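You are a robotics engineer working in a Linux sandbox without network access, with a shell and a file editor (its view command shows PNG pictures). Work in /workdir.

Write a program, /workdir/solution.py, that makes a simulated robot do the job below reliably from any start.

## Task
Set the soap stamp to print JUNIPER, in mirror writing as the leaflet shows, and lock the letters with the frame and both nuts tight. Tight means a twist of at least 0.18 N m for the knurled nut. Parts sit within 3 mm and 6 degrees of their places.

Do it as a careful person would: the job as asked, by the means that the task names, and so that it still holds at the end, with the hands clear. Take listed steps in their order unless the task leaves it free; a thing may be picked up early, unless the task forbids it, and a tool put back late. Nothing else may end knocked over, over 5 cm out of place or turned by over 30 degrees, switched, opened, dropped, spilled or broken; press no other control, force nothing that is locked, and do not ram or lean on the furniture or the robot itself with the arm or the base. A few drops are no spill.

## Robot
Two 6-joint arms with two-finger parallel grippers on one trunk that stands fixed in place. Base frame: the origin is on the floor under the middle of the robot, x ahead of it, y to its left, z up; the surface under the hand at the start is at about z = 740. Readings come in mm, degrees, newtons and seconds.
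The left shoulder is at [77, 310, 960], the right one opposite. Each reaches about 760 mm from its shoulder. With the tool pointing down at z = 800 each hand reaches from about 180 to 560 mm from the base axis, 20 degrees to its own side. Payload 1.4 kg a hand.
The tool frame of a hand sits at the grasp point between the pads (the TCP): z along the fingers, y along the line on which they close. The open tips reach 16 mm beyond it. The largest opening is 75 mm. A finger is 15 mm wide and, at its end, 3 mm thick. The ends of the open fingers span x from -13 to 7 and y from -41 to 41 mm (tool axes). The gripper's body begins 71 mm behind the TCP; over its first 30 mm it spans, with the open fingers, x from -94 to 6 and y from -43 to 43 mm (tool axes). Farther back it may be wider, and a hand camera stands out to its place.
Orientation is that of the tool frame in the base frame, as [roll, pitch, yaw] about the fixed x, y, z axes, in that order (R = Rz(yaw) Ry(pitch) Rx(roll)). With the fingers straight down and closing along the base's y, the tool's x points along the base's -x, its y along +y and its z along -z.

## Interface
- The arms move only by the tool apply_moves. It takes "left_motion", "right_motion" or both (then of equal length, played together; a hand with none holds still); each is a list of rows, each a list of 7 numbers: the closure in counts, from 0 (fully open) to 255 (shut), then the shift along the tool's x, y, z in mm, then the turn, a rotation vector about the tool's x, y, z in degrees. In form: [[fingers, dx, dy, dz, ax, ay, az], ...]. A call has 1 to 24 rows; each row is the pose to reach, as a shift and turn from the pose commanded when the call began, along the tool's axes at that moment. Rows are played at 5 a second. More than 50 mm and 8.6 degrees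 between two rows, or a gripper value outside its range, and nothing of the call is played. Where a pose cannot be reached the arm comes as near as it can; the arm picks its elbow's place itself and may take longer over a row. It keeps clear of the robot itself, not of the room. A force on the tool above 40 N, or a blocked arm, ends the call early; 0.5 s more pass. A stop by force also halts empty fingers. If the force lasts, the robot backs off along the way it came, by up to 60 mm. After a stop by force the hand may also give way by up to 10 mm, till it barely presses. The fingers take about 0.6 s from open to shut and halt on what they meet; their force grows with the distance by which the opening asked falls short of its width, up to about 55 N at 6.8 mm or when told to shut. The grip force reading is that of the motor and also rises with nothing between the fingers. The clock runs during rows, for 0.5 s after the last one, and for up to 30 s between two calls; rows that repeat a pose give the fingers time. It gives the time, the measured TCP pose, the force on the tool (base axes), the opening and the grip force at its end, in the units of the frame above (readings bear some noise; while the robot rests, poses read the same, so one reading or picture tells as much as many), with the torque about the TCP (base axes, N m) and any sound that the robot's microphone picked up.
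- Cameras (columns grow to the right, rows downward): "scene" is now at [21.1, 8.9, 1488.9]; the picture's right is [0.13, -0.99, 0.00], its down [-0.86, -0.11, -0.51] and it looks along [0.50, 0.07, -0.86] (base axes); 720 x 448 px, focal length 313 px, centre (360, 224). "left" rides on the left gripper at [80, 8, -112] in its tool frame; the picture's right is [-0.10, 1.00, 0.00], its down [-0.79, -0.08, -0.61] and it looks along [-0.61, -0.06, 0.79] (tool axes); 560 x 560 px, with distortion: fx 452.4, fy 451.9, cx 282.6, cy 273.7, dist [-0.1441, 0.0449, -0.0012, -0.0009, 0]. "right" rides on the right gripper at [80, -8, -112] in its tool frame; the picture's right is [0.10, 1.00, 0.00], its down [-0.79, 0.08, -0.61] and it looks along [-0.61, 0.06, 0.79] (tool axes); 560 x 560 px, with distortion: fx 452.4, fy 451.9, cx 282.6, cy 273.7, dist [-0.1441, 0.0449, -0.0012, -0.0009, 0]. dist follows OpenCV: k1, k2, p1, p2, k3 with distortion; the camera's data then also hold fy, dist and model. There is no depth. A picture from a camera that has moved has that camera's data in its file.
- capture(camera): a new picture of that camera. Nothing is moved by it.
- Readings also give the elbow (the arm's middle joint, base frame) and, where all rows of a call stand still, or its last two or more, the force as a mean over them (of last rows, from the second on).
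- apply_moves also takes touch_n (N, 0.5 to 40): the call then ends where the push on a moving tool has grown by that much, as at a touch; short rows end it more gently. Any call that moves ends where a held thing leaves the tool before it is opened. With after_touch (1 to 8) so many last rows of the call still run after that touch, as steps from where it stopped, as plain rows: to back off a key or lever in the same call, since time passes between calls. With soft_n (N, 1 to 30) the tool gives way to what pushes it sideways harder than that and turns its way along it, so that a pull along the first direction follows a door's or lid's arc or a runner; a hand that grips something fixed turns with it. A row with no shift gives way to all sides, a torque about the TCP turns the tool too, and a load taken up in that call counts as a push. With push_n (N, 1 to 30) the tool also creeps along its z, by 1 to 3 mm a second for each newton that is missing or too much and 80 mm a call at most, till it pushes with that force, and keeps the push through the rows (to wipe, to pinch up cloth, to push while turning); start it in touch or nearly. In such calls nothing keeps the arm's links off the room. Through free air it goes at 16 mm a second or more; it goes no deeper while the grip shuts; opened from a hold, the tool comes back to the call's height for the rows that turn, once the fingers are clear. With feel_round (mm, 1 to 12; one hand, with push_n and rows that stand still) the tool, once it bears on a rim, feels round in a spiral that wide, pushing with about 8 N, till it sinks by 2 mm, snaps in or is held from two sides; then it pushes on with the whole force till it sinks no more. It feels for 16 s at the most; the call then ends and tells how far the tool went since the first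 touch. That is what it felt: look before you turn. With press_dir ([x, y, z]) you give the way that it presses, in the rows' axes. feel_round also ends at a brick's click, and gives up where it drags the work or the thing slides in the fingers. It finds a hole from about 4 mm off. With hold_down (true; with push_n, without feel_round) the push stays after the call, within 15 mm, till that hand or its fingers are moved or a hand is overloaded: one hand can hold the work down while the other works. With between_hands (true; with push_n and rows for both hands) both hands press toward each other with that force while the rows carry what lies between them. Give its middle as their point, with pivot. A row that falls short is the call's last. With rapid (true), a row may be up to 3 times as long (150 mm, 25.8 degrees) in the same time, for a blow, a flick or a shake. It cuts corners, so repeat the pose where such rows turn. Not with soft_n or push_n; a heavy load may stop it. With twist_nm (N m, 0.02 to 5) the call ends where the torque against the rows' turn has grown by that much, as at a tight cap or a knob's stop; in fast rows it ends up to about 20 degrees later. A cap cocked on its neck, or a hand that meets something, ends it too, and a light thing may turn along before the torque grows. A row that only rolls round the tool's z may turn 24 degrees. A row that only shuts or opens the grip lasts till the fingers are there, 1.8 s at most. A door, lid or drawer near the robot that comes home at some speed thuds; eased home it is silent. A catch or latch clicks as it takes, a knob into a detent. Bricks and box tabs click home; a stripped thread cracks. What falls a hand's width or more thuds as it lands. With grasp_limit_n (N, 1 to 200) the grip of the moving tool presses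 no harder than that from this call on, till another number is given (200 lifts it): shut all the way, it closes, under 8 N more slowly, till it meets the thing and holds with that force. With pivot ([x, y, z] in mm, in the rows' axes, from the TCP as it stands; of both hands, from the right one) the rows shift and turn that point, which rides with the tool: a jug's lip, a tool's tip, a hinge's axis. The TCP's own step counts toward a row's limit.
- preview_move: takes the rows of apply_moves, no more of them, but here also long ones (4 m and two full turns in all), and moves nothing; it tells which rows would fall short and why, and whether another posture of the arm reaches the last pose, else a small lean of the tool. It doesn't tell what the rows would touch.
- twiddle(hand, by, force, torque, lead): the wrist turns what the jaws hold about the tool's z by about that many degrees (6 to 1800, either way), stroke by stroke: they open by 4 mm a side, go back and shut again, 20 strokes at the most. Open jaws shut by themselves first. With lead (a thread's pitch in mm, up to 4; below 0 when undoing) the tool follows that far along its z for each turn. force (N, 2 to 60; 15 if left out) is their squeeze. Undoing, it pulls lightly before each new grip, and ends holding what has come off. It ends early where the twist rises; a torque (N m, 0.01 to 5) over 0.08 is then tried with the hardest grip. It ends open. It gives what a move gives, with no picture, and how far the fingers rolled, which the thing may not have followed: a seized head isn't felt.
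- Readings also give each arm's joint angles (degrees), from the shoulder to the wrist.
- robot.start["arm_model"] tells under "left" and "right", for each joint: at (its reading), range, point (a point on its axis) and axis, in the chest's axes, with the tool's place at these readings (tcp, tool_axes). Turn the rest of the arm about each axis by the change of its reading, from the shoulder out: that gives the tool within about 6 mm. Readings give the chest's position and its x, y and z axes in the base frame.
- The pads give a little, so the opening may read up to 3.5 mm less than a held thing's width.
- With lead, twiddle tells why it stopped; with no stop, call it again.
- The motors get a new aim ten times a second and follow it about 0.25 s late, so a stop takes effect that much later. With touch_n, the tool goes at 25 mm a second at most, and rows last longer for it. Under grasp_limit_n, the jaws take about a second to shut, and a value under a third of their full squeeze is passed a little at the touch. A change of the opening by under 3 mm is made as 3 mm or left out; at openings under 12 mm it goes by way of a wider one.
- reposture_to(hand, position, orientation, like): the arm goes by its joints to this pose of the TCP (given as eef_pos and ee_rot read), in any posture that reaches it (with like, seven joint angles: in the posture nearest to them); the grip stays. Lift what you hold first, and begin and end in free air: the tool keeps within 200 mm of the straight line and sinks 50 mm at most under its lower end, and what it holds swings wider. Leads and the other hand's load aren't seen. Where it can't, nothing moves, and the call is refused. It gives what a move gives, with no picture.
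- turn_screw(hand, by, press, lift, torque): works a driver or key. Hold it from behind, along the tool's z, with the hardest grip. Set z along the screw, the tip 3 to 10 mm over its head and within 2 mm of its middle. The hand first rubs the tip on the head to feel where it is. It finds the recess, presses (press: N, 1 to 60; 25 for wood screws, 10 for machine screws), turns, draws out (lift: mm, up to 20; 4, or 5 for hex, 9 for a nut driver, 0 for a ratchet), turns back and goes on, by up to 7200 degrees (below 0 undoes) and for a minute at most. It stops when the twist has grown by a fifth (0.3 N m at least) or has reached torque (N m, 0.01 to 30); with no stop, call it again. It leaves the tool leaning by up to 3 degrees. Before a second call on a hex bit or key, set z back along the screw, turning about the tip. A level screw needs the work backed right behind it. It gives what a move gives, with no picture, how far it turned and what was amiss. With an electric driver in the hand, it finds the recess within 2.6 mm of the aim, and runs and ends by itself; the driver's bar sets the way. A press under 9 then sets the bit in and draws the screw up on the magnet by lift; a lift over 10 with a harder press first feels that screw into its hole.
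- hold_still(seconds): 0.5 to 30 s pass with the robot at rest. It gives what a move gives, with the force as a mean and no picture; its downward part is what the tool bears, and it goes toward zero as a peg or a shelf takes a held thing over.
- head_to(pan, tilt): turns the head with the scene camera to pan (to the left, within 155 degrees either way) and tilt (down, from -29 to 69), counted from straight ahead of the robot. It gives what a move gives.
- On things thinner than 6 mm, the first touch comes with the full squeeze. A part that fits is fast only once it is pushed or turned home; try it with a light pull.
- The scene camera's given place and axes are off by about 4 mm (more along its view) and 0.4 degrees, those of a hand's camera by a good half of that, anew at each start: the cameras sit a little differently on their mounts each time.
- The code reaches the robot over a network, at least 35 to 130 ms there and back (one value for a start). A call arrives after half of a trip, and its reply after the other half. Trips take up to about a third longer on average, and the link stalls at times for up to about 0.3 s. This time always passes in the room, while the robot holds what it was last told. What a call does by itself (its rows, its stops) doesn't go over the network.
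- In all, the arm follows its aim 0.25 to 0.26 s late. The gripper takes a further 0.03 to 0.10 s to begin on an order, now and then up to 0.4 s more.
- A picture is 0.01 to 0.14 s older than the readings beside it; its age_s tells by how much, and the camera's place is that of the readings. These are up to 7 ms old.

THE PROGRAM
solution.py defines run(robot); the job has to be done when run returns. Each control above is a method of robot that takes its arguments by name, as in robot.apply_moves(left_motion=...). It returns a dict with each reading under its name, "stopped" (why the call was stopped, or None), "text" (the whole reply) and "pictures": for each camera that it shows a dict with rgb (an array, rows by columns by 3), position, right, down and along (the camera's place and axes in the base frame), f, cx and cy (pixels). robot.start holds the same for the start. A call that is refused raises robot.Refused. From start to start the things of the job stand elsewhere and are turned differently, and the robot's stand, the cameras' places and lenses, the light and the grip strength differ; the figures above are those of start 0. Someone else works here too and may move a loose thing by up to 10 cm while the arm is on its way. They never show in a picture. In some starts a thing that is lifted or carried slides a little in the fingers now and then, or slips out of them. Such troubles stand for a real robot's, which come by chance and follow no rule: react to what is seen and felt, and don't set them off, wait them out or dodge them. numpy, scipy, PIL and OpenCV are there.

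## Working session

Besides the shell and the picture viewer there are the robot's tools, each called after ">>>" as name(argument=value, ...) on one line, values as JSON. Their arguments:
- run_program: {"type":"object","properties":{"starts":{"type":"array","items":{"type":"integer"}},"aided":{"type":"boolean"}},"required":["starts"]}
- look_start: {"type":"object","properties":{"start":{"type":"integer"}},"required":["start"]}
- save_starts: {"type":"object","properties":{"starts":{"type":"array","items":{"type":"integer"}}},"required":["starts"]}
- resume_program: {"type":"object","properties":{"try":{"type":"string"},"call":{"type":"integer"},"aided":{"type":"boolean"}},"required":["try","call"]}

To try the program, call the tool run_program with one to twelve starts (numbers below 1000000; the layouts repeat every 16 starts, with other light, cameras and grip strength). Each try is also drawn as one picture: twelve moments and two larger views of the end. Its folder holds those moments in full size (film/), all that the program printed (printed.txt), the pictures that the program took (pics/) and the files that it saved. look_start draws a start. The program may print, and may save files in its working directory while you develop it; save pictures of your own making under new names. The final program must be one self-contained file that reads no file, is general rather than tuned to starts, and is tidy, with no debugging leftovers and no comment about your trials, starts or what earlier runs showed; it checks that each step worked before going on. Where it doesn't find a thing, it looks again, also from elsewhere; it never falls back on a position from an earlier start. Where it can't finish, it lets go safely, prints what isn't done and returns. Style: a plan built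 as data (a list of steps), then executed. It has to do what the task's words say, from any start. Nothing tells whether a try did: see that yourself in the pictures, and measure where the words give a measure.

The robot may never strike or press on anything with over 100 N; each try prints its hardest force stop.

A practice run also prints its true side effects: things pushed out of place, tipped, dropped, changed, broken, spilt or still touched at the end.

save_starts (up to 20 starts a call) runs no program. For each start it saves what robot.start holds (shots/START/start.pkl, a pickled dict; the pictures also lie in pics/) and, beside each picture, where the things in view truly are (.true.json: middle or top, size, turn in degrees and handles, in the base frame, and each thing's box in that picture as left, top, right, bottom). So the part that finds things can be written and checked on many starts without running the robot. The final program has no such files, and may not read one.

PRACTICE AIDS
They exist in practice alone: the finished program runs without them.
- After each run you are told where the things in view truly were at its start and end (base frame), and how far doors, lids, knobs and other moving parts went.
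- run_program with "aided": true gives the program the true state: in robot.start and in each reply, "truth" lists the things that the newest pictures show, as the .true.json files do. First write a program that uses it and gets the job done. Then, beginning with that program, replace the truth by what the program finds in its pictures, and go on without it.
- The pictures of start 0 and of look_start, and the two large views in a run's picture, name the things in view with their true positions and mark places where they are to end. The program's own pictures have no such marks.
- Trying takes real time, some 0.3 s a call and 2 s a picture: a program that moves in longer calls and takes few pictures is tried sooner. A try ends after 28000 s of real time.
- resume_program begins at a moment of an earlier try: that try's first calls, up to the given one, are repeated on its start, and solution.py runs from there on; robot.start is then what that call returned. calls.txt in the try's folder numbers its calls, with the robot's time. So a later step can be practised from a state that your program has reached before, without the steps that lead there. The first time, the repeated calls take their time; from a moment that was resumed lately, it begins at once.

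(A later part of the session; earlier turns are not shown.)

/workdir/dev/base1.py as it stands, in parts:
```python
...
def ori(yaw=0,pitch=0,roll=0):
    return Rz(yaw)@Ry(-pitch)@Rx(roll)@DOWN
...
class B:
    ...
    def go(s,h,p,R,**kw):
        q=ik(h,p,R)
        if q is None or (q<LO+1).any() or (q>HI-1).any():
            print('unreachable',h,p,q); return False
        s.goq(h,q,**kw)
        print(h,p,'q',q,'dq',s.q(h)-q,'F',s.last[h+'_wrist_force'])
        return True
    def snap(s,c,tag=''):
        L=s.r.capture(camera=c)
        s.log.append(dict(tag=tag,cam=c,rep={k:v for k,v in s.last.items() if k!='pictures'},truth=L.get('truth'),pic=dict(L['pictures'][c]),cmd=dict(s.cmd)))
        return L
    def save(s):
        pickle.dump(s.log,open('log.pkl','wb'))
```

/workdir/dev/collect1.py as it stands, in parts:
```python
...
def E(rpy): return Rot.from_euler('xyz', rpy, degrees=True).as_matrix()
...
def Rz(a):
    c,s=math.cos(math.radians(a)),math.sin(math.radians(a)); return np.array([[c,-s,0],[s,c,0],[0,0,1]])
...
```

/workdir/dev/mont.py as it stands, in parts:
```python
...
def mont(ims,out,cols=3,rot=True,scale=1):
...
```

View /workdir/tmp/m.png

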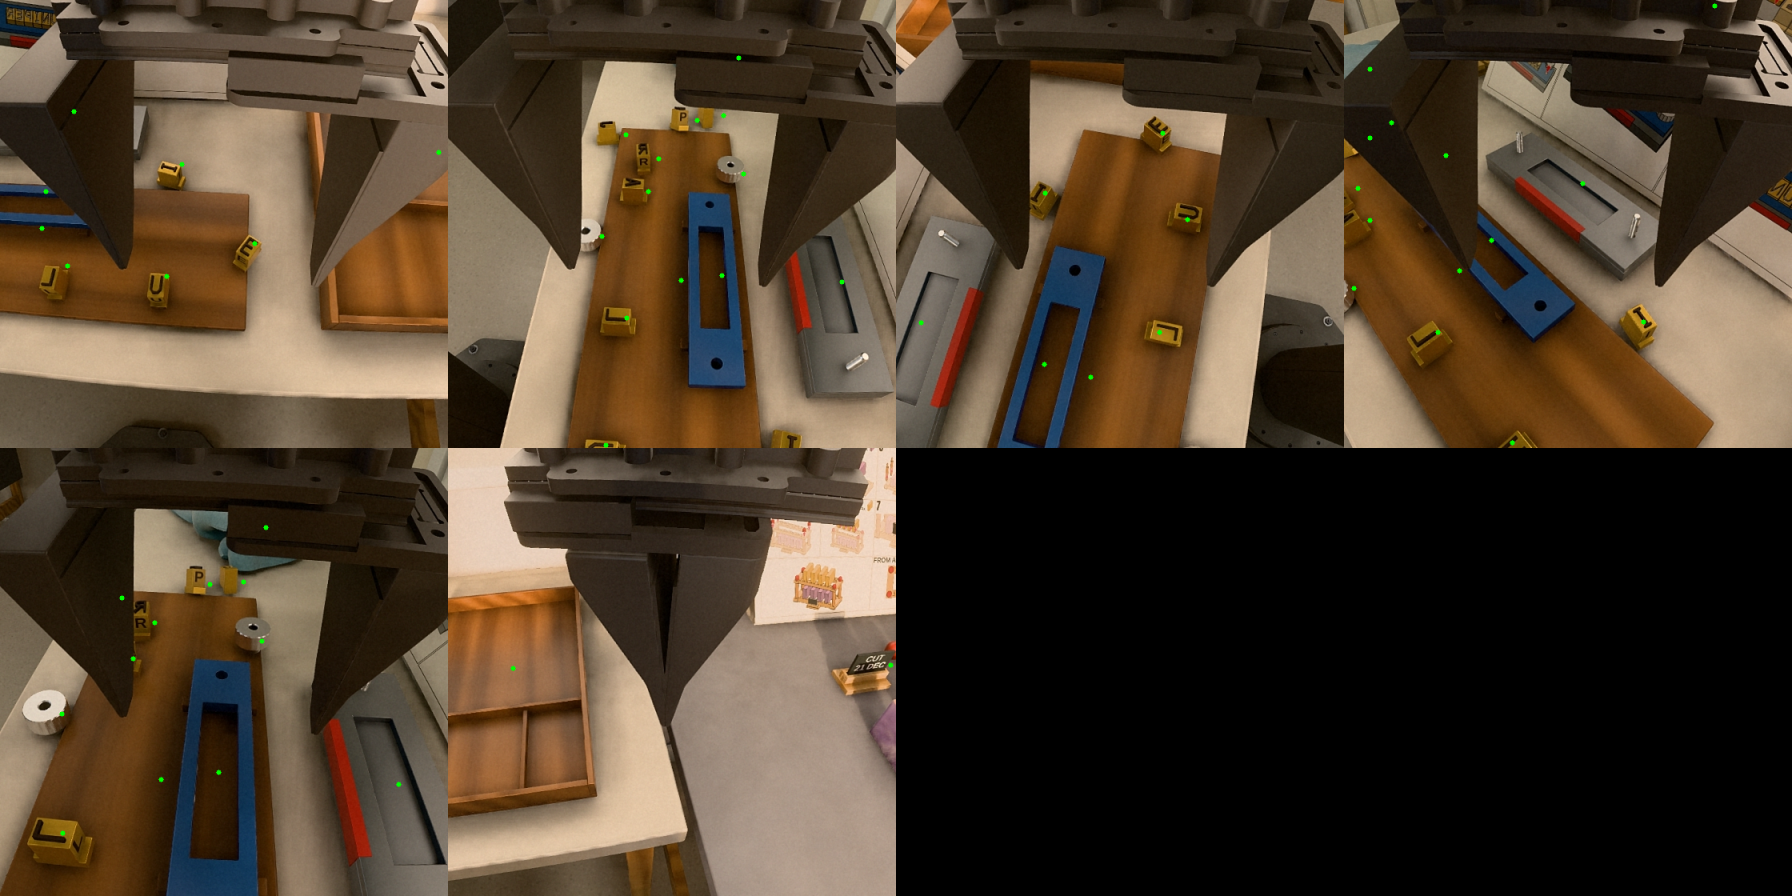

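```bash
cd /workdir; cat > dev/data.py <<'EOF'
import sys; sys.path.insert(0,'/workdir/dev')
from base1 import *; from mont import mont; import cv2, json
def load(run): return [l for l in pickle.load(open(f'/workdir/runs/{run}/log.pkl','rb')) if 'pic' in l]
RUNS=['006_start0','006_start1','005_start3','006_start10','006_start12']
def proj(pic,P):
    R=np.array([pic['right'],pic['down'],pic['along']]); X=(np.array(P)-pic['position'])@R.T
    K=np.array([[pic['f'],0,pic['cx']],[0,pic.get('fy',pic['f']),pic['cy']],[0,0,1]])
    return cv2.projectPoints(X.reshape(-1,1,3),np.zeros(3),np.zeros(3),K,np.array(pic.get('dist',np.zeros(5))))[0].reshape(-1,2)
def crop(im,u,r,size):
    M=np.array([[size/2/r,0,size/2-u[0]*size/2/r],[0,size/2/r,size/2-u[1]*size/2/r]])
    return cv2.warpAffine(im,M,(size,size),flags=cv2.INTER_CUBIC)
EOF
cat > tmp/a.py <<'EOF'
import sys; sys.path.insert(0,'dev')
from data import *
ims=[]
for run in RUNS:
  for i,l in enumerate(load(run)):
    if 'letter' in l['tag'] or 'nut' in l['tag']:
        ts=[t for t in l['truth'] if t['name']==l['tag']]
        if not ts: continue
        t=min(ts,key=lambda t:np.linalg.norm(t['centre']-l['cmd'][l['cam']][0]))
        u=proj(l['pic'],t['centre'])[0]
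        c=crop(l['pic']['rgb'][...,::-1],u,65,180)[::-1,::-1].copy()
        cv2.putText(c,f"{run[9:]}/{i}",(2,12),0,.45,(255,255,255))
        ims.append(c)
print(len(ims))
mont(ims,'tmp/m.png',11,rot=False)
EOF
python3 tmp/a.py
```

```text
96
```

View /workdir/tmp/m.png

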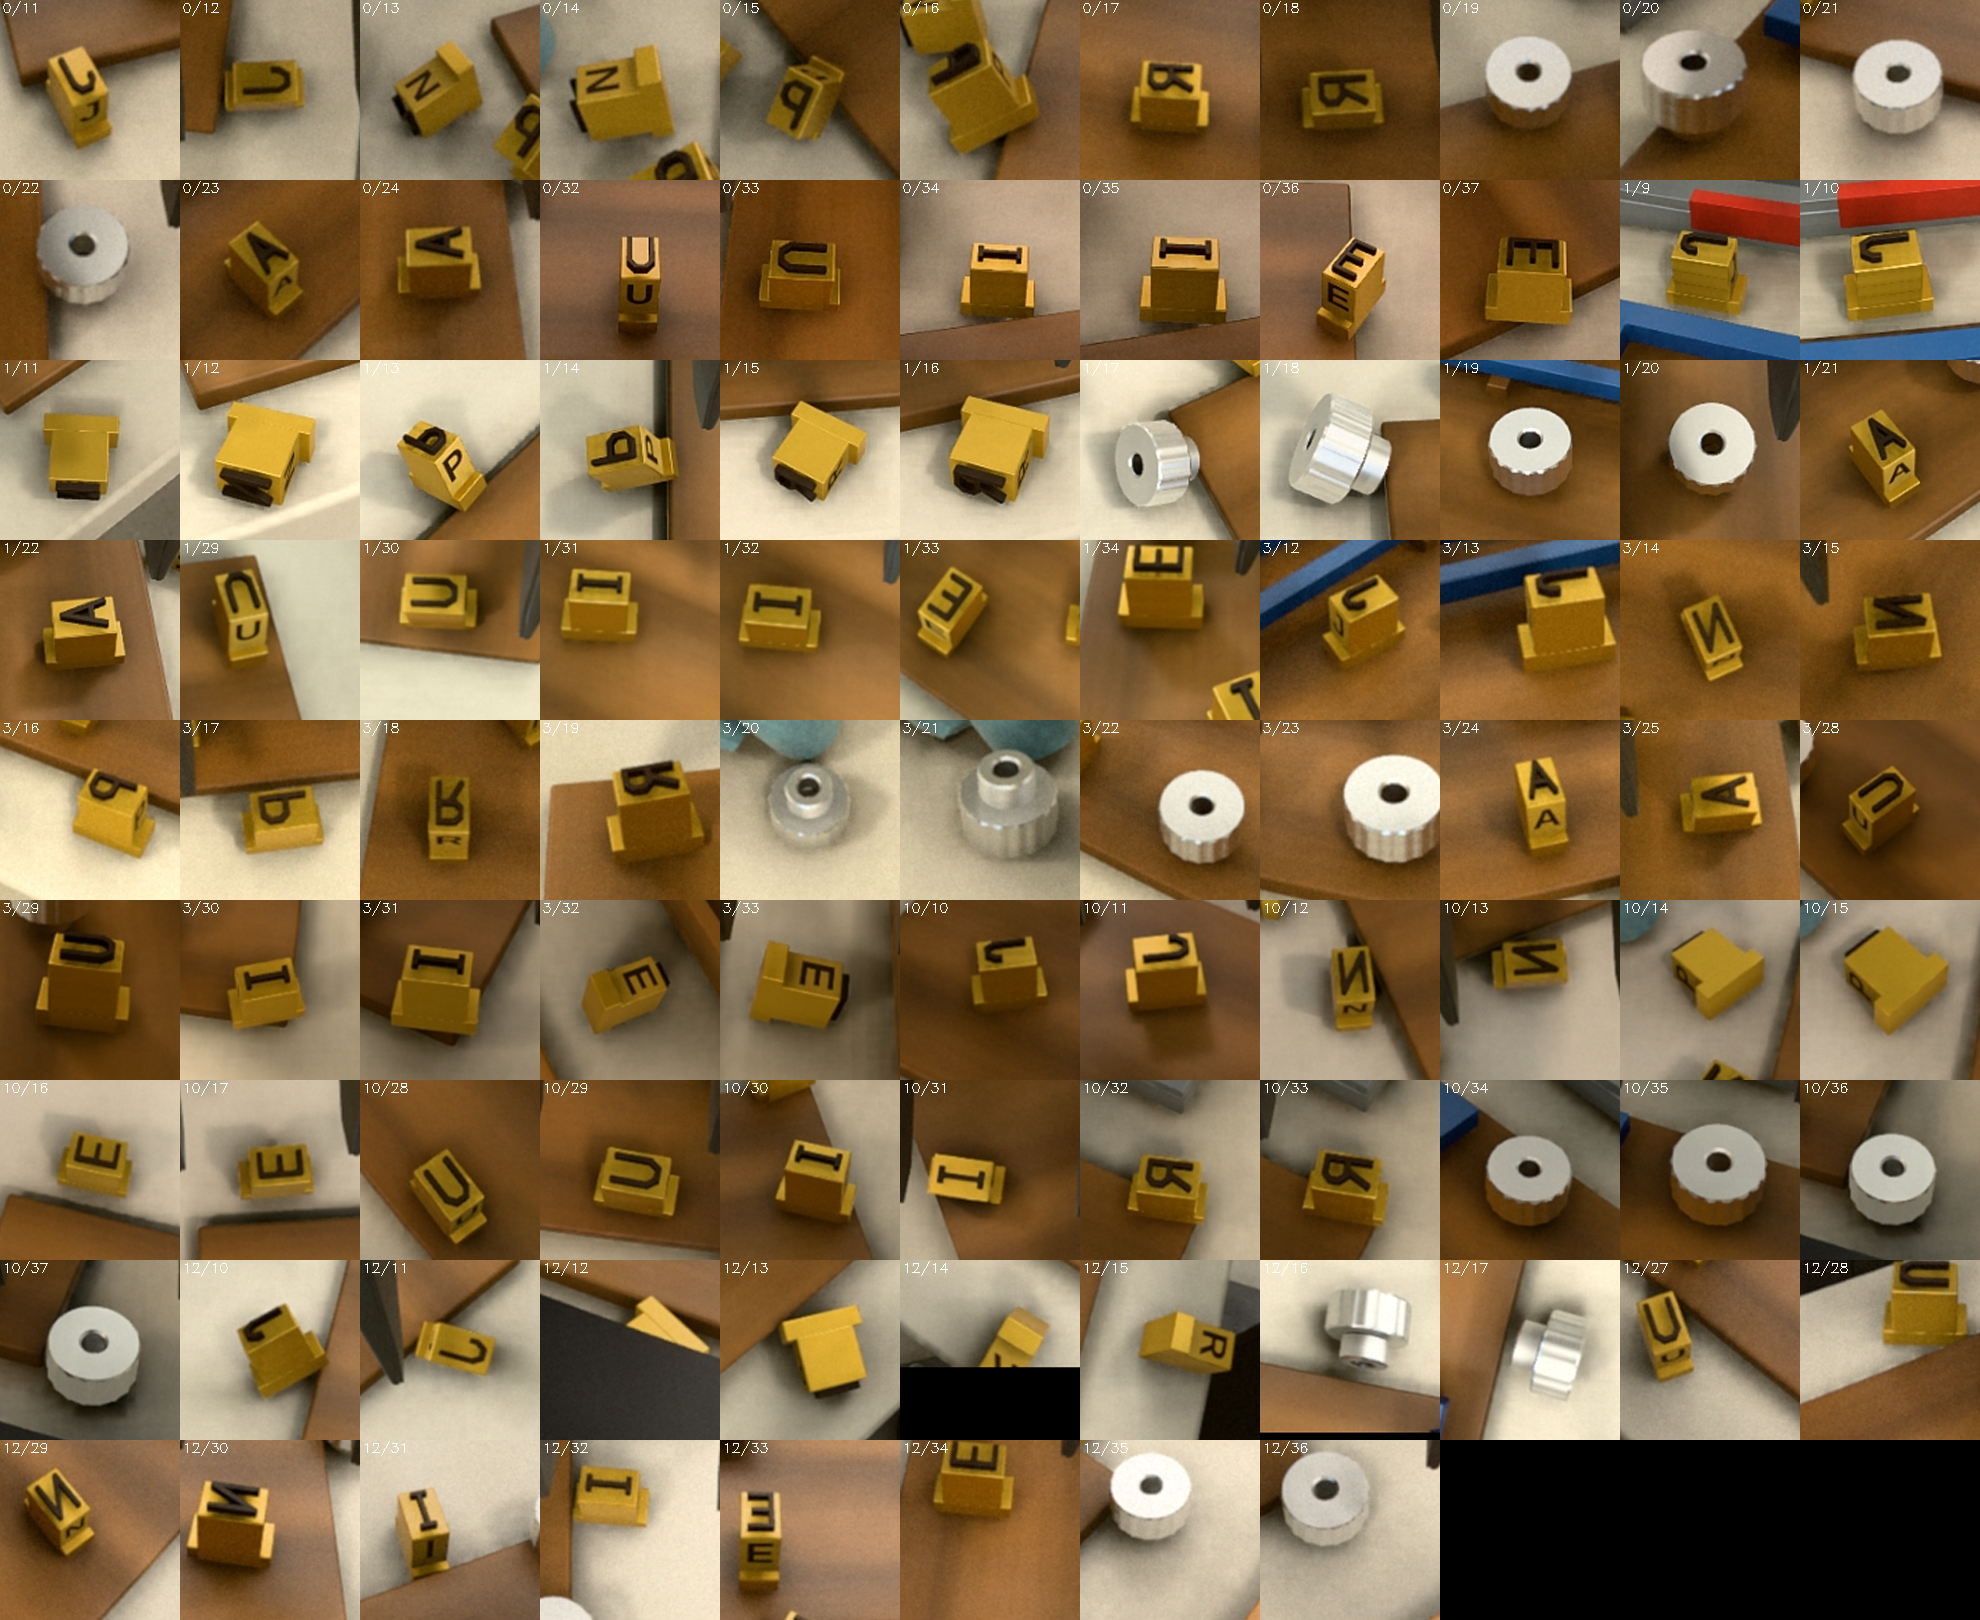

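```bash
cd /workdir; cat > tmp/a.py <<'EOF'
import sys; sys.path.insert(0,'dev')
from data import *
ims=[]
for run in ['006_start1','006_start10']:
  for i,l in enumerate(load(run)):
    if l['tag']=='holder':
        c=l['pic']['rgb'][::-1,::-1,::-1].copy()
        cv2.putText(c,f"{run[9:]}/{i}",(2,12),0,.45,(255,255,255))
        ims.append(c)
print(len(ims))
mont(ims[:9],'tmp/m.png',3,rot=False)
EOF
python3 tmp/a.py
```

```text
7
```

View /workdir/tmp/m.png

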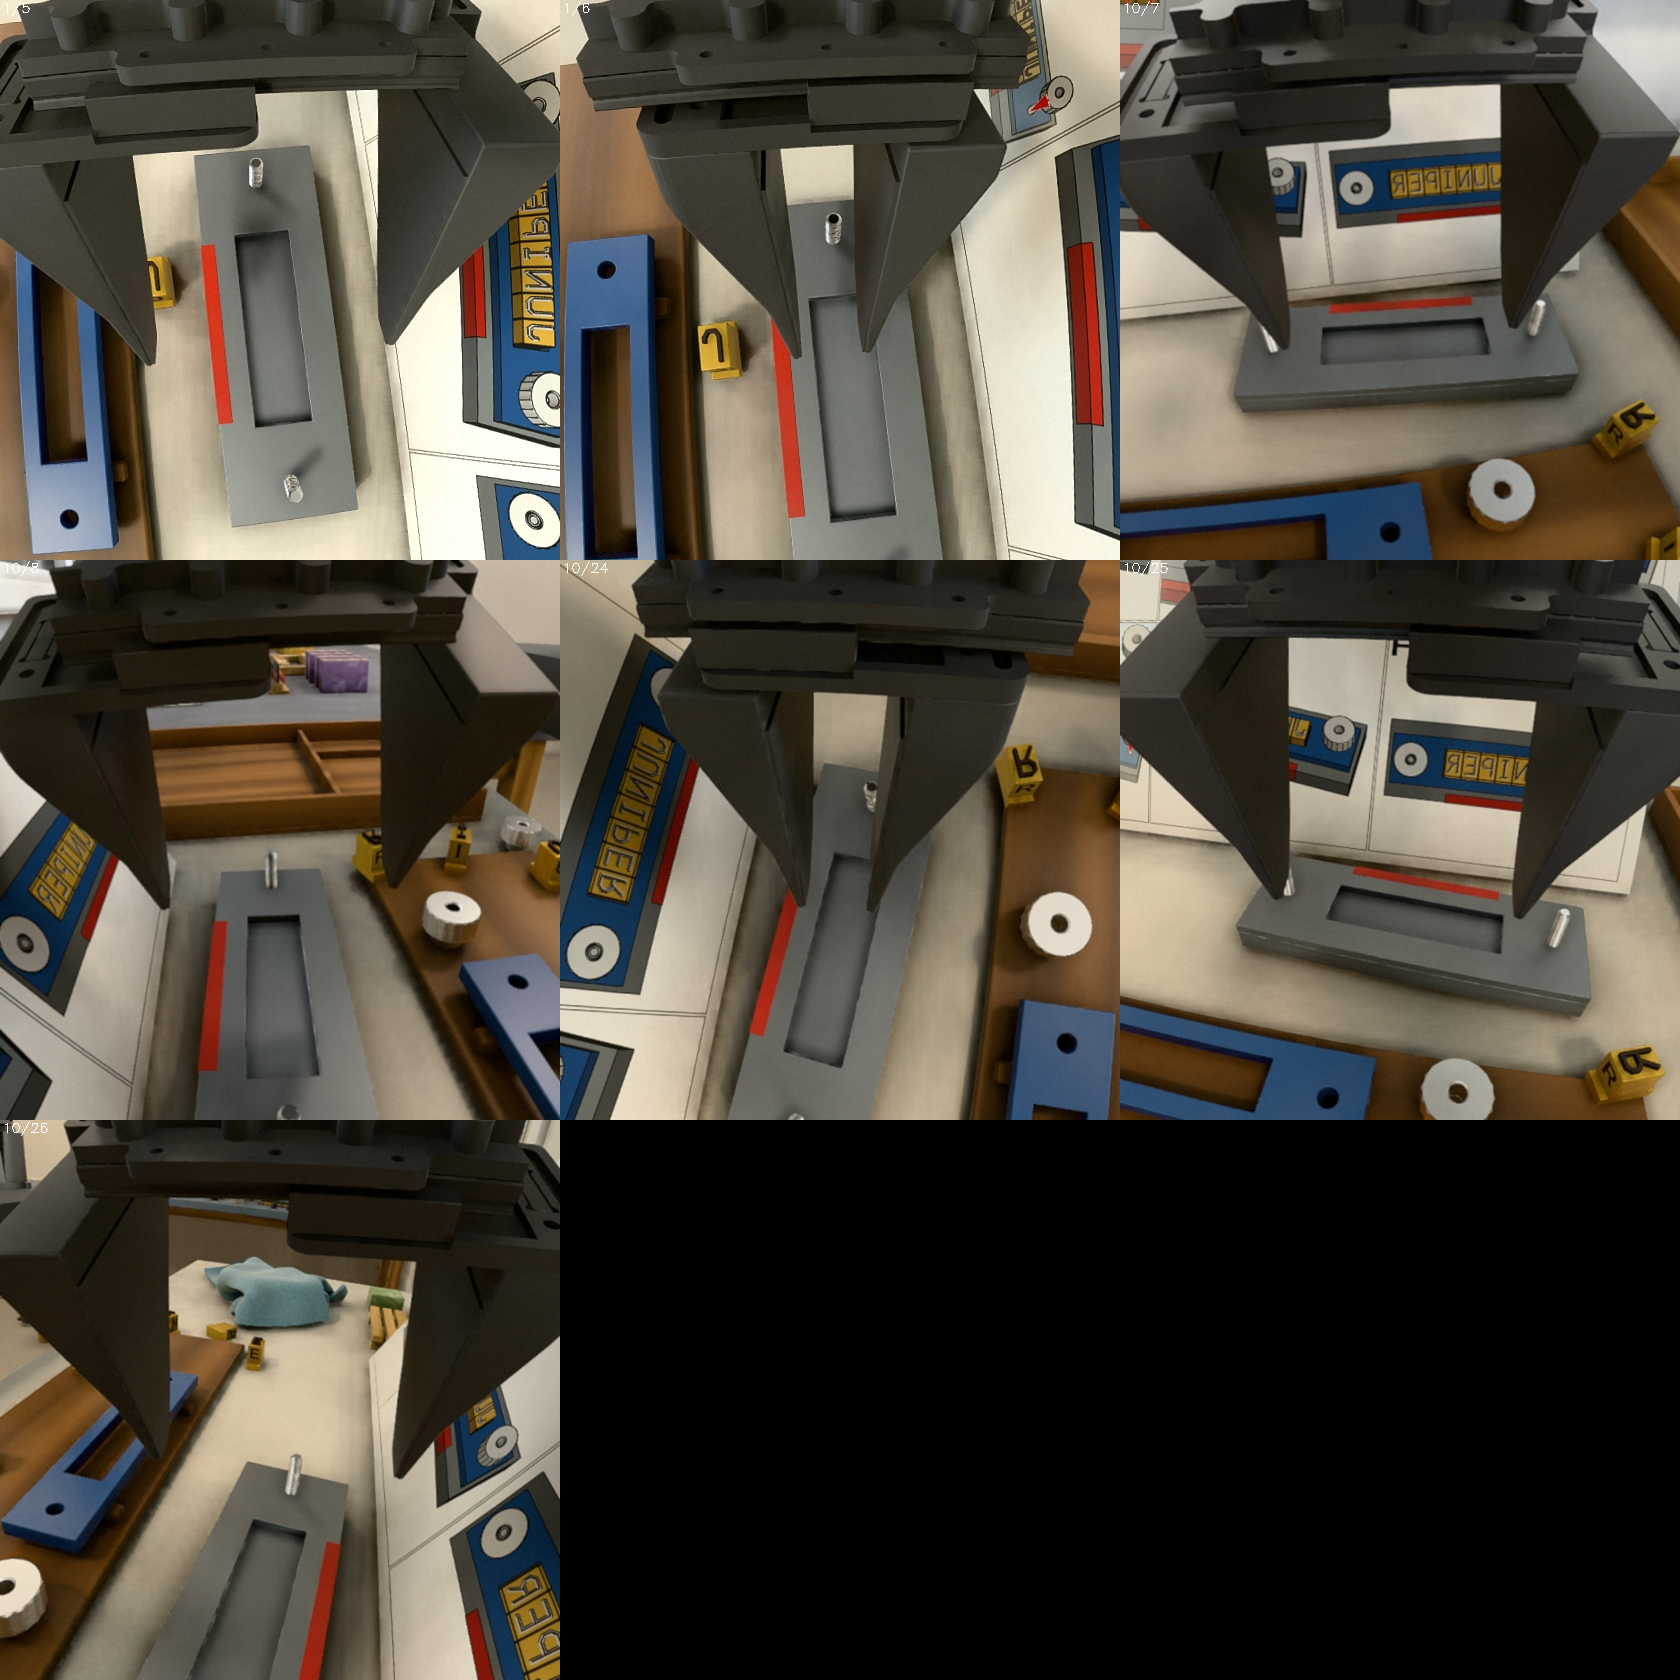

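```bash
cd /workdir; cat > dev/vis0.py <<'EOF'
from data import *
def pose(R=np.eye(3),p=(0,0,0)):
    T=np.eye(4); T[:3,:3]=R; T[:3,3]=p; return T
def inv(T): return pose(T[:3,:3].T,-T[:3,:3].T@T[:3,3])
def act(T,P): return np.asarray(P)@T[:3,:3].T+T[:3,3]
def twist(x): return pose(cv2.Rodrigues(np.radians(x[3:]).astype(float))[0],x[:3])
def untwist(T): return np.r_[T[:3,3],np.degrees(cv2.Rodrigues(T[:3,:3])[0].ravel())]
class View:
    def __init__(s,pic):
        K=np.array([[pic['f'],0,pic['cx']],[0,pic.get('fy',pic['f']),pic['cy']],[0,0,1]])
        h,w=pic['rgb'].shape[:2]; pad=20 if 'dist' in pic else 0
        s.f=pic['f']; s.c=np.array([pic['cx']+pad,pic['cy']+pad])
        K2=np.array([[s.f,0,s.c[0]],[0,s.f,s.c[1]],[0,0,1]])
        m=cv2.initUndistortRectifyMap(K,np.array(pic.get('dist',np.zeros(5))),None,K2,(w+2*pad,h+2*pad),cv2.CV_32FC1)
        s.rgb=cv2.remap(pic['rgb'].astype(np.float32),*m,cv2.INTER_CUBIC,borderMode=cv2.BORDER_REPLICATE).clip(0,255)
        s.free=((m[0]>2)&(m[0]<w-3)&(m[1]>2)&(m[1]<h-3)).astype(np.uint8)
        s.T=pose(Rot.from_matrix(np.array([pic['right'],pic['down'],pic['along']]).T).as_matrix(),pic['position'])
        r,g,b=cv2.split(cv2.GaussianBlur(s.rgb,(0,0),.7))
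        y=(r+2*g+b)/4
        s.ch=cv2.merge([y,1.2*(r-g),.7*(g-b)])
        n=(cv2.GaussianBlur(y,(0,0),6)+40)[...,None]
        s.gx=cv2.Sobel(s.ch,-1,1,0,scale=1/8)/n; s.gy=cv2.Sobel(s.ch,-1,0,1,scale=1/8)/n
    def pix(s,X): return X[...,:2]/X[...,2:]*s.f+s.c
    def at(s,img,uv):
        sh=uv.shape[:-1]; uv=uv.reshape(-1,sh[-1],2).astype(np.float32)
        return cv2.remap(img,uv,None,cv2.INTER_LINEAR).reshape(sh+img.shape[2:])
class Shape:
    def __init__(s,step): s.P=[];s.D=[];s.solids=[];s.cyl=[];s.step=step
    def line(s,a,b,n=None):
        a,b=np.array(a,float),np.array(b,float); L=np.linalg.norm(b-a); n=n or max(2,int(L/s.step))
        for k in range(n): s.P.append(a+(b-a)*(k+.75)/(n+.5)); s.D.append((b-a)/L)
    def rect(s,x0,x1,y0,y1,z,nx=None,ny=None):
        for y in(y0,y1): s.line([x0,y,z],[x1,y,z],nx)
        for x in(x0,x1): s.line([x,y0,z],[x,y1,z],ny)
    def wire(s,x0,x1,y0,y1,z0,z1,nx=None,ny=None,nz=None):
        for z in(z0,z1): s.rect(x0,x1,y0,y1,z,nx,ny)
        for x in(x0,x1):
            for y in(y0,y1): s.line([x,y,z0],[x,y,z1],nz)
    def solid(s,x0,x1,y0,y1,z0,z1): s.solids.append((np.vstack([np.eye(3),-np.eye(3)]),np.array([x1,y1,z1,-x0,-y0,-z0])))
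    def ring(s,x,y,z,r,n):
        for a in np.arange(n)*2*np.pi/n:
            s.P.append(np.array([x+r*np.cos(a),y+r*np.sin(a),z])); s.D.append(np.array([-np.sin(a),np.cos(a),0]))
    def post(s,x,y,z0,z1,r,n):
        a=np.arange(20)*np.pi/10; N=np.c_[np.cos(a),np.sin(a),0*a]
        s.solids.append((np.vstack([N,[0,0,1],[0,0,-1]]),np.r_[N@[x,y,0]+r*.99,z1,-z0])); s.cyl.append((x,y,z0,z1,r,n))
    def points(s,eye):
        P=list(s.P);D=list(s.D)
        for x,y,z0,z1,r,n in s.cyl:
            d=math.hypot(eye[0]-x,eye[1]-y); a0=math.atan2(eye[1]-y,eye[0]-x); da=math.acos(min(1,r/d))
            for a in(a0-da,a0+da):
                for k in range(n): P.append([x+r*math.cos(a),y+r*math.sin(a),z0+(z1-z0)*(k+.75)/(n+.5)]); D.append([0,0,1.])
        return np.array(P),np.array(D)
    def hides(s,P,eye,grow=-.12):
        h=np.zeros(len(P),bool)
        for N,o in s.solids:
            num=o+grow-P@N.T; den=(eye-P)@N.T; t=num/np.where(den==0,1e-9,den)
            h|=np.where(den<0,t,0).max(1).clip(0)<np.where(den>=0,t,1).min(1)
        return h
DIM=dict(hl=170,hw=56,hh=16,pl=86,pw=25,pd=6,rl=80,rw=6,ro=0,rh=16,sx=68,sr=3,sh=41,fl=164,fw=36,fh=8,wl=86,ww=19,fr=3.7,fx=68,bl=380,bw=120,bh=8,
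 lw=12,ll=24,lf=6,lb=18,lh=23,nr=13,nh=20,nc=8,ncr=6.5,nhr=3.2)
def holder(d):
    s=Shape(5); a,b,h=d['hl']/2,d['hw']/2,d['hh']; p,q=d['pl']/2,d['pw']/2; f=h-d['pd']; r=d['rl']/2
    s.rect(-a,a,-b,b,0,20,8); s.line([-a,b,h],[a,b,h],30)
    for x in(-1,1):
        s.line([x*a,-b,h],[x*a,b,h],12); s.line([x*a,-b,h],[x*r,-b,h],8)
        for y in(-b,b): s.line([x*a,y,0],[x*a,y,h],3)
        s.post(x*d['sx'],0,h,d['sh'],d['sr'],6); s.ring(x*d['sx'],0,d['sh'],d['sr'],10)
    s.wire(-p,p,-q,q,f,h,20,8,2); s.rect(-r,r,-b-d['ro'],-b+d['rw'],d['rh'],16,3)
    for v in[(-a,a,-b,b,0,f),(-a,-p,-b,b,0,h),(p,a,-b,b,0,h),(-a,a,-b,-q,0,h),(-a,a,q,b,0,h)]: s.solid(*v)
    return s
def frame(d):
    s=Shape(5); a,b,h=d['fl']/2,d['fw']/2,d['fh']; p,q=d['wl']/2,d['ww']/2
    s.wire(-a,a,-b,b,0,h,30,8,2); s.wire(-p,p,-q,q,0,h,20,6,2)
    for x in(-1,1): s.ring(x*d['fx'],0,h,d['fr'],12)
    for v in[(-a,-p,-b,b,0,h),(p,a,-b,b,0,h),(-a,a,-b,-q,0,h),(-a,a,q,b,0,h)]: s.solid(*v)
    return s
def board(d):
    s=Shape(8); a,b,h=d['bl']/2,d['bw']/2,d['bh']; s.wire(-a,a,-b,b,0,h,50,18,2); s.solid(-a,a,-b,b,0,h); return s
def letter(d):
    s=Shape(2); a,b,c,f,h=d['lw']/2,d['ll']/2,d['lb']/2,d['lf'],d['lh']
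    prof=[(-b,0),(b,0),(b,f),(c,f),(c,h),(-c,h),(-c,f),(-b,f)]
    for (p,q),n in zip(zip(prof,prof[1:]+prof[:1]),[10,3,1,7,8,7,1,3]):
        for x in(-a,a): s.line([x,*p],[x,*q],n)
        s.line([-a,*p],[a,*p],5)
    s.solid(-a,a,-b,b,0,f); s.solid(-a,a,-c,c,0,h); s.solid(-4.3,4.3,-7.3,7.3,h,25); return s
def nut(d):
    s=Shape(2); s.ring(0,0,d['nh'],d['nr'],32); s.ring(0,0,d['nc'],d['nr'],32); s.ring(0,0,0,d['ncr'],16); s.ring(0,0,d['nc'],d['ncr'],16)
    s.ring(0,0,0,d['nhr'],12); s.ring(0,0,d['nh'],d['nhr'],12); s.post(0,0,d['nc'],d['nh'],d['nr'],5); s.post(0,0,0,d['nc'],d['ncr'],3); return s
def visible(v,sh,T):
    eye=inv(T)[:3,3]; P,D=sh.points(eye); X=act(T,P); ok=~sh.hides(P,eye)&(X[:,2]>30)
    u=v.pix(X); ok&=v.at(v.free,u[None])[0]>0
    return P,D,ok
def normals(v,X,D):
    t=v.pix(X+.1*D)-v.pix(X); t/=np.linalg.norm(t,axis=-1,keepdims=True)+1e-9
    return np.stack([-t[...,1],t[...,0]],-1)
def profiles(v,u,n,R,step=.5):
    k=np.arange(-R,R+step/2,step); t=np.c_[n[:,1],-n[:,0]]
    g=0
    for o in(-2,0,2):
        uv=(u+o*t)[:,None]+k[None,:,None]*n[:,None]
        g=g+v.at(v.gx,uv)*n[:,None,:1]+v.at(v.gy,uv)*n[:,None,1:]
    return k,np.linalg.norm(g,axis=2)/3*v.at(v.free,u[:,None]+k[None,:,None]*n[:,None])
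def match(v,u,n,sig):
    k,m=profiles(v,u,n,max(3,2.5*sig),1)
    a,b,c=m[:,:-2],m[:,1:-1],m[:,2:]
    pk=(b>a)&(b>=c)&(a>0)&(c>0); d=k[1:-1]+.5*(a-c)/np.minimum(a-2*b+c,-1e-9)*pk
    w=pk*b*b/(b*b+.03**2)*np.exp(-d*d/2/sig**2)
    if sig<2: w=w*(w==w.max(1,keepdims=True))
    W=w.sum(1); return (w*d).sum(1)/(W+1e-9),W/(W+.3)
def jac(v,X,n,c):
    g=np.c_[n,-(n*X[:,:2]).sum(1)/X[:,2]]*v.f/X[:,2:]
    return np.c_[g,np.cross(X-c,g)*np.pi/180]
def shift(v,X,D,R=40):
    u=v.pix(X); n=normals(v,X,D); k=np.arange(-R,R+1,2.); S=np.stack(np.meshgrid(k,k),-1).reshape(-1,2); best=(-1,)
    for a in(-4,-2,0,2,4):
        u2=(u-u.mean(0))@Rz(a)[:2,:2].T+u.mean(0)
        uv=u2[:,None]+S; m=np.linalg.norm(v.at(v.gx,uv)*n[:,None,:1]+v.at(v.gy,uv)*n[:,None,1:],axis=2)*v.at(v.free,uv)
        sc=cv2.GaussianBlur((m/(m+.04)).mean(0).reshape(len(k),-1),(0,0),.8).ravel(); i=sc.argmax()
        if sc[i]>best[0]: best=(sc[i],u2+S[i])
    return best[1]
def draw(v,items,sc=1):
    im=cv2.resize(v.rgb[...,::-1].astype(np.uint8),None,fx=sc,fy=sc,interpolation=cv2.INTER_CUBIC)
    for sh,T in items:
        P,D,ok=visible(v,sh,T)
        for u in (v.pix(act(T,P[ok]))+.5)*sc-.5: cv2.circle(im,(int(u[0]*16),int(u[1]*16)),8,(0,255,0),-1,cv2.LINE_AA,4)
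    return im
EOF
cat > tmp/a.py <<'EOF'
import sys; sys.path.insert(0,'dev')
from vis0 import *
# finger silhouettes
ims=[]
for cam in ['left','right']:
  for w in [75,40,0]:
    A=[View(l['pic']).rgb for l in load('006_start1') if l['cam']==cam and abs(l['rep'][cam+'_width']-w)<2]
    a=np.mean(A,0); a=(255*(a/255)**.6).astype(np.uint8)[...,::-1].copy()
    for k in range(0,600,50):
        a[k,::5]=(0,255,255); a[::5,k]=(0,255,255)
    ims.append(a)
mont(ims,'tmp/m.png',3,rot=False)
for run in RUNS:
  for cam in ['left','right']:
    l=[l for l in load(run) if l['cam']==cam]
    X=[inv(pose(E(k['rep'][cam+'_ee_rot']),k['rep'][cam+'_eef_pos']))@View(k['pic']).T for k in l[:8]]
    print(run,cam,np.mean([untwist(x) for x in X],0),np.std([untwist(x) for x in X],0))
EOF
python3 tmp/a.py
```

```text
006_start0 left [  79.53    8.43 -111.94  -28.42  -31.36   91.77] [0.83 0.51 0.22 0.05 0.06 0.04]
006_start0 right [  79.57   -8.09 -112.5   -30.58  -27.7    81.09] [0.33 0.19 0.08 0.07 0.04 0.08]
006_start1 left [  79.25    8.06 -112.13  -28.46  -31.36   91.83] [1.18 0.7  0.26 0.06 0.05 0.04]
006_start1 right [  79.75   -8.09 -112.69  -30.54  -27.7    81.18] [0.35 0.31 0.2  0.06 0.04 0.04]
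005_start3 left [  79.87    7.61 -111.57  -28.46  -31.37   91.82] [0.61 0.93 0.18 0.02 0.04 0.02]
005_start3 right [  79.27   -7.6  -112.55  -30.61  -27.76   81.13] [0.14 0.25 0.18 0.03 0.02 0.02]
006_start10 left [  80.44    7.83 -111.63  -28.41  -31.36   91.73] [0.58 0.71 0.19 0.06 0.02 0.04]
006_start10 right [  79.39   -8.07 -112.66  -30.6   -27.68   81.07] [0.31 0.37 0.13 0.03 0.05 0.02]
006_start12 left [  79.19    8.57 -111.92  -28.44  -31.33   91.84] [0.62 0.66 0.12 0.08 0.05 0.02]
006_start12 right [  79.74   -7.72 -112.63  -30.64  -27.76   81.17] [0.23 0.38 0.15 0.02 0.08 0.03]
```

View /workdir/tmp/m.png

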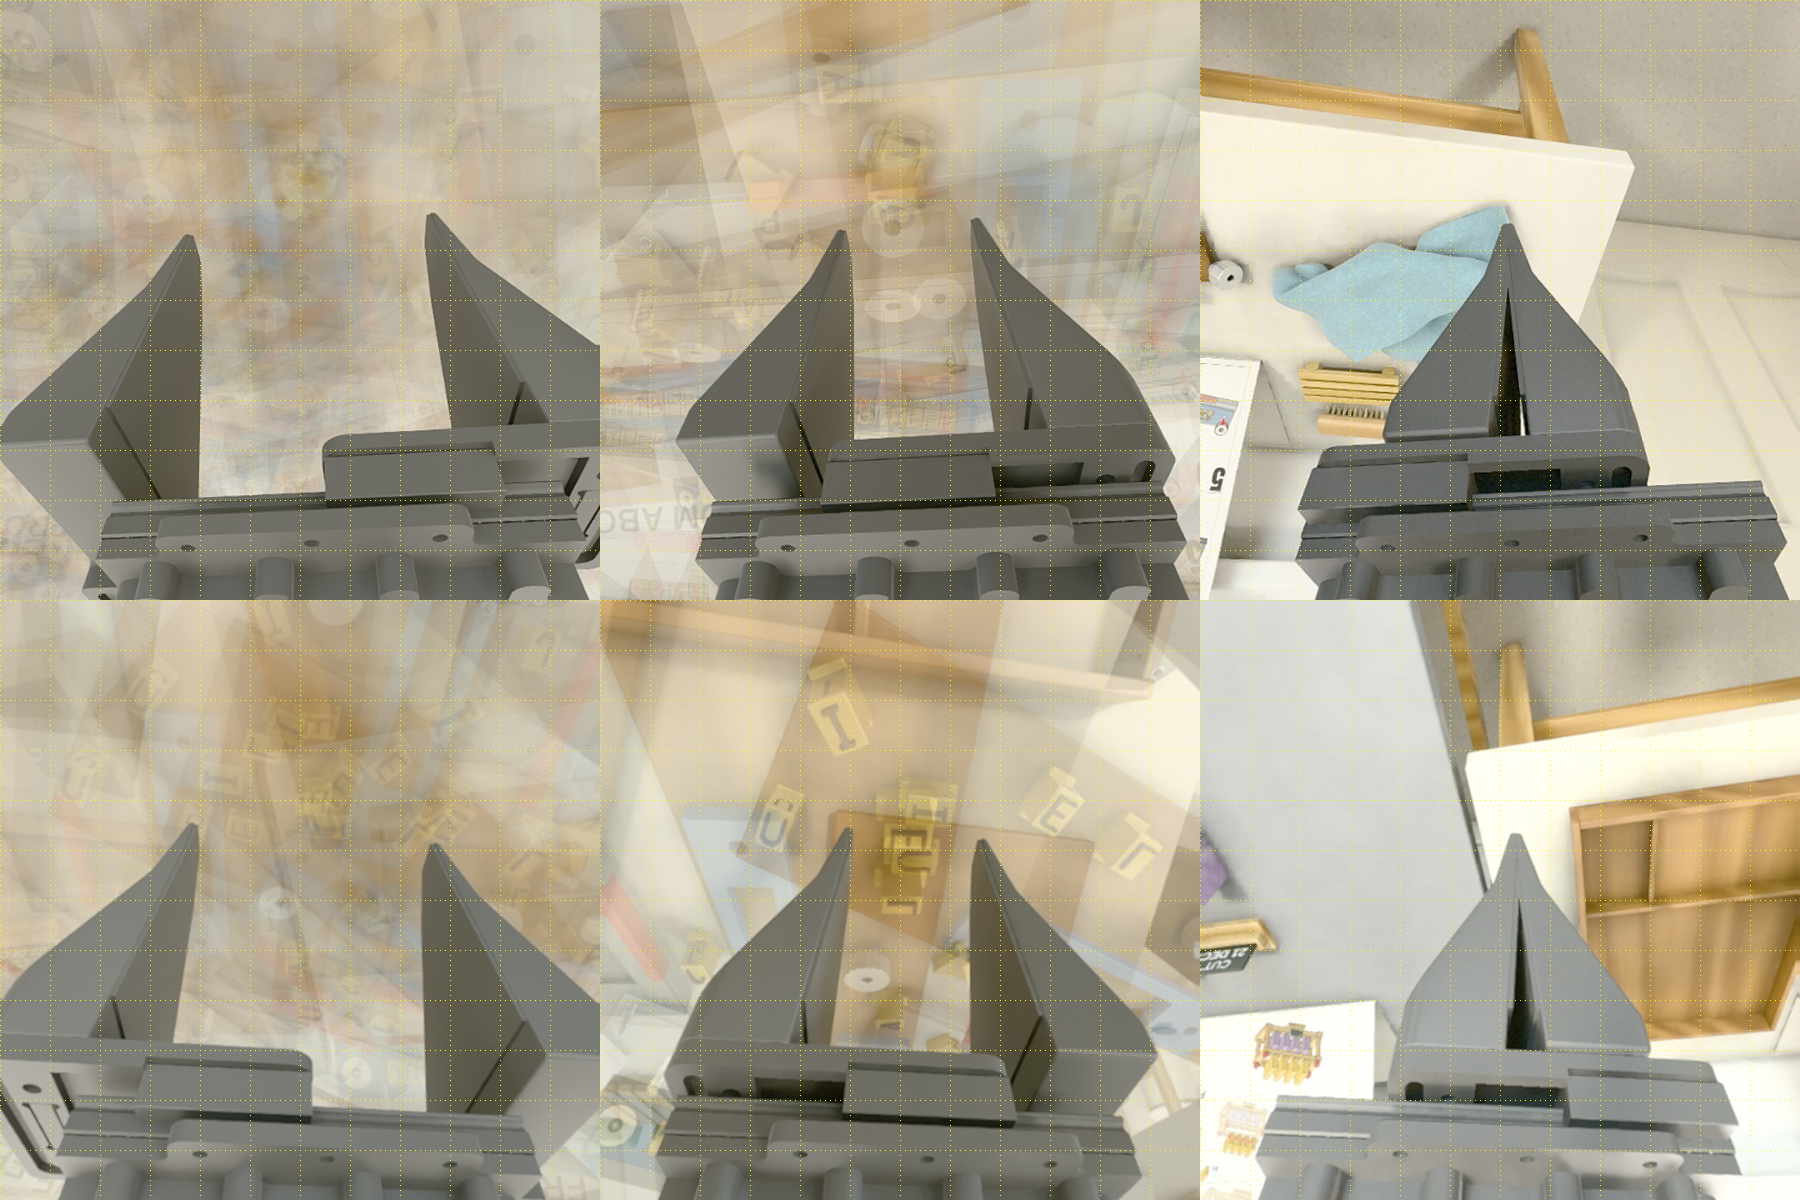

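```bash
cd /workdir; cat dev/base1.py > solution.py; cat >> solution.py <<'EOF'
def run(robot):
    b=B(robot)
    b.go('left',[330,110,900],ori(0,0),g=128,hold=2)
    b.go('right',[330,-10,915],ori(90,50),hold=3); b.snap('right','side')
    b.go('right',[330,50,900],ori(90,50),hold=3); b.snap('right','side')
    b.go('right',[330,-120,1010],ori(90,55),hold=3); b.snap('right','side')
    b.go('left',[330,110,900],ori(-90,0),g=0,hold=2)
    b.snap('right','back')
    b.go('right',[330,-60,930],ori(90,50),hold=3); b.snap('right','back')
    b.go('left',[330,110,900],ori(70,0),g=170,hold=2); b.snap('right','front')
    b.save()
EOF
cat > tmp/a.py <<'EOF'
import sys; sys.path.insert(0,'dev')
from vis0 import *
for cam in ['left','right']:
    X=[]
    for i in range(16):
        d=pickle.load(open(f'shots/{i}/start.pkl','rb'))
        X.append(untwist(inv(pose(E(d[cam+'_ee_rot']),d[cam+'_eef_pos']))@View(d['pictures'][cam]).T))
    print(cam,np.mean(X,0),np.std(X,0)); print(twist(np.mean(X,0)).round(4).tolist())
EOF
python3 tmp/a.py
```

```text
left [  79.53    8.23 -111.81  -28.44  -31.35   91.78] [0.78 0.87 0.13 0.05 0.06 0.06]
[[-0.0976, -0.7871, -0.609, 79.5266], [0.9952, -0.0773, -0.0595, 8.2333], [-0.0002, -0.6119, 0.7909, -111.8093], [0.0, 0.0, 0.0, 1.0]]
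right [  79.5    -7.89 -112.56  -30.55  -27.69   81.11] [0.32 0.4  0.16 0.05 0.06 0.06]
[[0.0974, -0.7873, -0.6088, 79.5035], [0.9952, 0.0769, 0.0598, -7.8895], [-0.0002, -0.6117, 0.7911, -112.5616], [0.0, 0.0, 0.0, 1.0]]
```

>>> run_program(starts=[1], aided=true)

```text
start 1: the program ran to its end; ended at 20 s after 13 calls; force stops 0; side effects: none; picture: runs/007_start1/film.png
truly, at the start (base frame, mm): type holder middle [581.0, 46.0, 760.0], turned -90.0 degrees; letter j type block middle [530.0, 73.0, 752.0], turned -178.0 degrees; letter u type block middle [480.0, -137.0, 760.0], turned 94.0 degrees; letter n type block middle [366.0, 221.0, 746.0], turned 166.0 degrees; letter i type block middle [443.0, -86.0, 760.0], turned -156.0 degrees; letter p type block middle [528.0, 193.0, 756.0], turned 97.0 degrees; letter e type block middle [419.0, -42.0, 760.0], turned -90.0 degrees; letter r type block middle [376.0, 85.0, 746.0], turned 171.0 degrees; locking frame middle [486.0, 40.0, 759.0], turned -90.0 degrees; knurled nut middle [498.0, 240.0, 751.0], turned -173.0 degrees; knurled nut middle [434.0, 69.0, 758.0], turned 94.0 degrees; letter a type block middle [419.0, 122.0, 760.0], turned -90.0 degrees; letter l type block middle [419.0, -1.0, 760.0], turned -90.0 degrees; type board middle [455.0, 40.0, 747.0], turned -90.0 degrees; face cloth middle [511.0, 390.0, 760.0], its own corners [[598.0, 425.0, 772.0], [522.0, 350.0, 742.0], [586.0, 347.0, 747.0], [394.0, 487.0, 750.0]], 28% lying open; gift tray middle [565.0, -320.0, 754.0], turned -90.0 degrees
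truly, at the end (base frame, mm): type holder middle [581.0, 46.0, 760.0], turned -90.0 degrees; letter j type block middle [530.0, 73.0, 752.0], turned -178.0 degrees; letter n type block middle [366.0, 221.0, 746.0], turned 166.0 degrees; letter i type block middle [443.0, -86.0, 760.0], turned -156.0 degrees; letter p type block middle [528.0, 193.0, 756.0], turned 97.0 degrees; letter e type block middle [419.0, -42.0, 760.0], turned -90.0 degrees; letter r type block middle [376.0, 85.0, 746.0], turned 171.0 degrees; locking frame middle [486.0, 40.0, 759.0], turned -90.0 degrees; knurled nut middle [498.0, 240.0, 751.0], turned -173.0 degrees; knurled nut middle [434.0, 69.0, 758.0], turned 94.0 degrees; letter a type block middle [419.0, 122.0, 760.0], turned -90.0 degrees; letter l type block middle [419.0, -1.0, 760.0], turned -90.0 degrees; type board middle [455.0, 40.0, 747.0], turned -90.0 degrees; face cloth middle [511.0, 390.0, 760.0], its own corners [[598.0, 425.0, 772.0], [522.0, 350.0, 742.0], [586.0, 347.0, 747.0], [394.0, 487.0, 750.0]], 28% lying open; gift tray middle [565.0, -320.0, 754.0], turned -90.0 degrees; leaflet middle [731.0, 32.0, 873.0], turned -90.0 degrees
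left [330, 110, 900] q [31.18 22.9  95.3  61.8  90.   31.18] dq [-0.08 -0.6  -0.39  0.56  0.26 -0.18] F [0.1, -0.1, 1.3]
right [330, -10, 915] q [ 35.26   8.53 119.71  17.23  51.28 -42.28] dq [-0.27  0.81 -0.27  0.58  0.64  0.51] F [3.7, 0.8, -0.1]
right [330, 50, 900] q [ 42.9   16.99 113.74  10.22  55.86 -34.67] dq [-0.24 -0.67  0.83  0.55 -0.67 -0.56] F [-2.7, -2.4, 0.2]
right [330, -120, 1010] q [ 14.34  -3.9  110.43  53.99  37.47 -65.98] dq [ 0.27  0.72  0.64 -0.55  0.75  0.34] F [0.6, 0.3, -0.2]
left [330, 110, 900] q [ 40.91  20.85  98.18  60.97  90.   -49.09] dq [-0.19  0.75 -0.2   0.01  0.17  0.71] F [2.0, -1.5, -0.1]
right [330, -60, 930] q [ 27.56   2.72 121.53  26.88  47.22 -50.93] dq [-0.14 -0.76 -0.23  0.43 -0.45 -0.09] F [0.0, -0.9, 0.7]
left [330, 110, 900] q [ 27.54  13.39 108.03  58.58  90.    97.54] dq [ 0.24  0.74 -0.1   0.29  0.19 -0.35] F [1.7, -2.3, 0.1]
```

```bash
cd /workdir; cat > tmp/a.py <<'EOF'
import sys; sys.path.insert(0,'dev')
from vis0 import *
L=load('007_start1'); ims=[]
def rect(l,o,a,b,r0,r1,sc):
    v=View(l['pic']); T=inv(v.T)@pose(E(l['rep']['left_ee_rot']),l['rep']['left_eef_pos'])
    A,Bq=np.meshgrid(r0+np.arange(600)/sc,r1+np.arange(600)/sc)
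    X=act(T,np.array(o)+A[...,None]*np.array(a)+Bq[...,None]*np.array(b))
    im=(255*(v.at(v.rgb,v.pix(X))/255)**.6).astype(np.uint8)[...,::-1].copy()
    st=10 if sc>4 else 50
    for k in range(-400,400,st):
        i=int((k-r0)*sc); j=int((k-r1)*sc)
        if 0<=i<600: im[::(1 if k==0 else 5),i]=(0,255,255)
        if 0<=j<600: im[j,::(1 if k==0 else 5)]=(0,255,255)
    return im
ims=[rect(L[1],[0,-18.5,0],[1,0,0],[0,0,1],-80,-85,5.4),rect(L[1],[0,18.5,0],[1,0,0],[0,0,1],-35,-35,10),rect(L[2],[0,0,0],[1,0,0],[0,0,1],-160,-270,2),
 rect(L[3],[-44,0,0],[0,1,0],[0,0,1],-150,-270,2),rect(L[4],[-20,0,0],[0,1,0],[0,0,1],-70,-110,4.2),rect(L[5],[0,0,0],[0,1,0],[0,0,1],-70,-110,4.2)]
mont(ims,'tmp/m.png',3,rot=False)
EOF
python3 tmp/a.py
```

```text
(no output)
```

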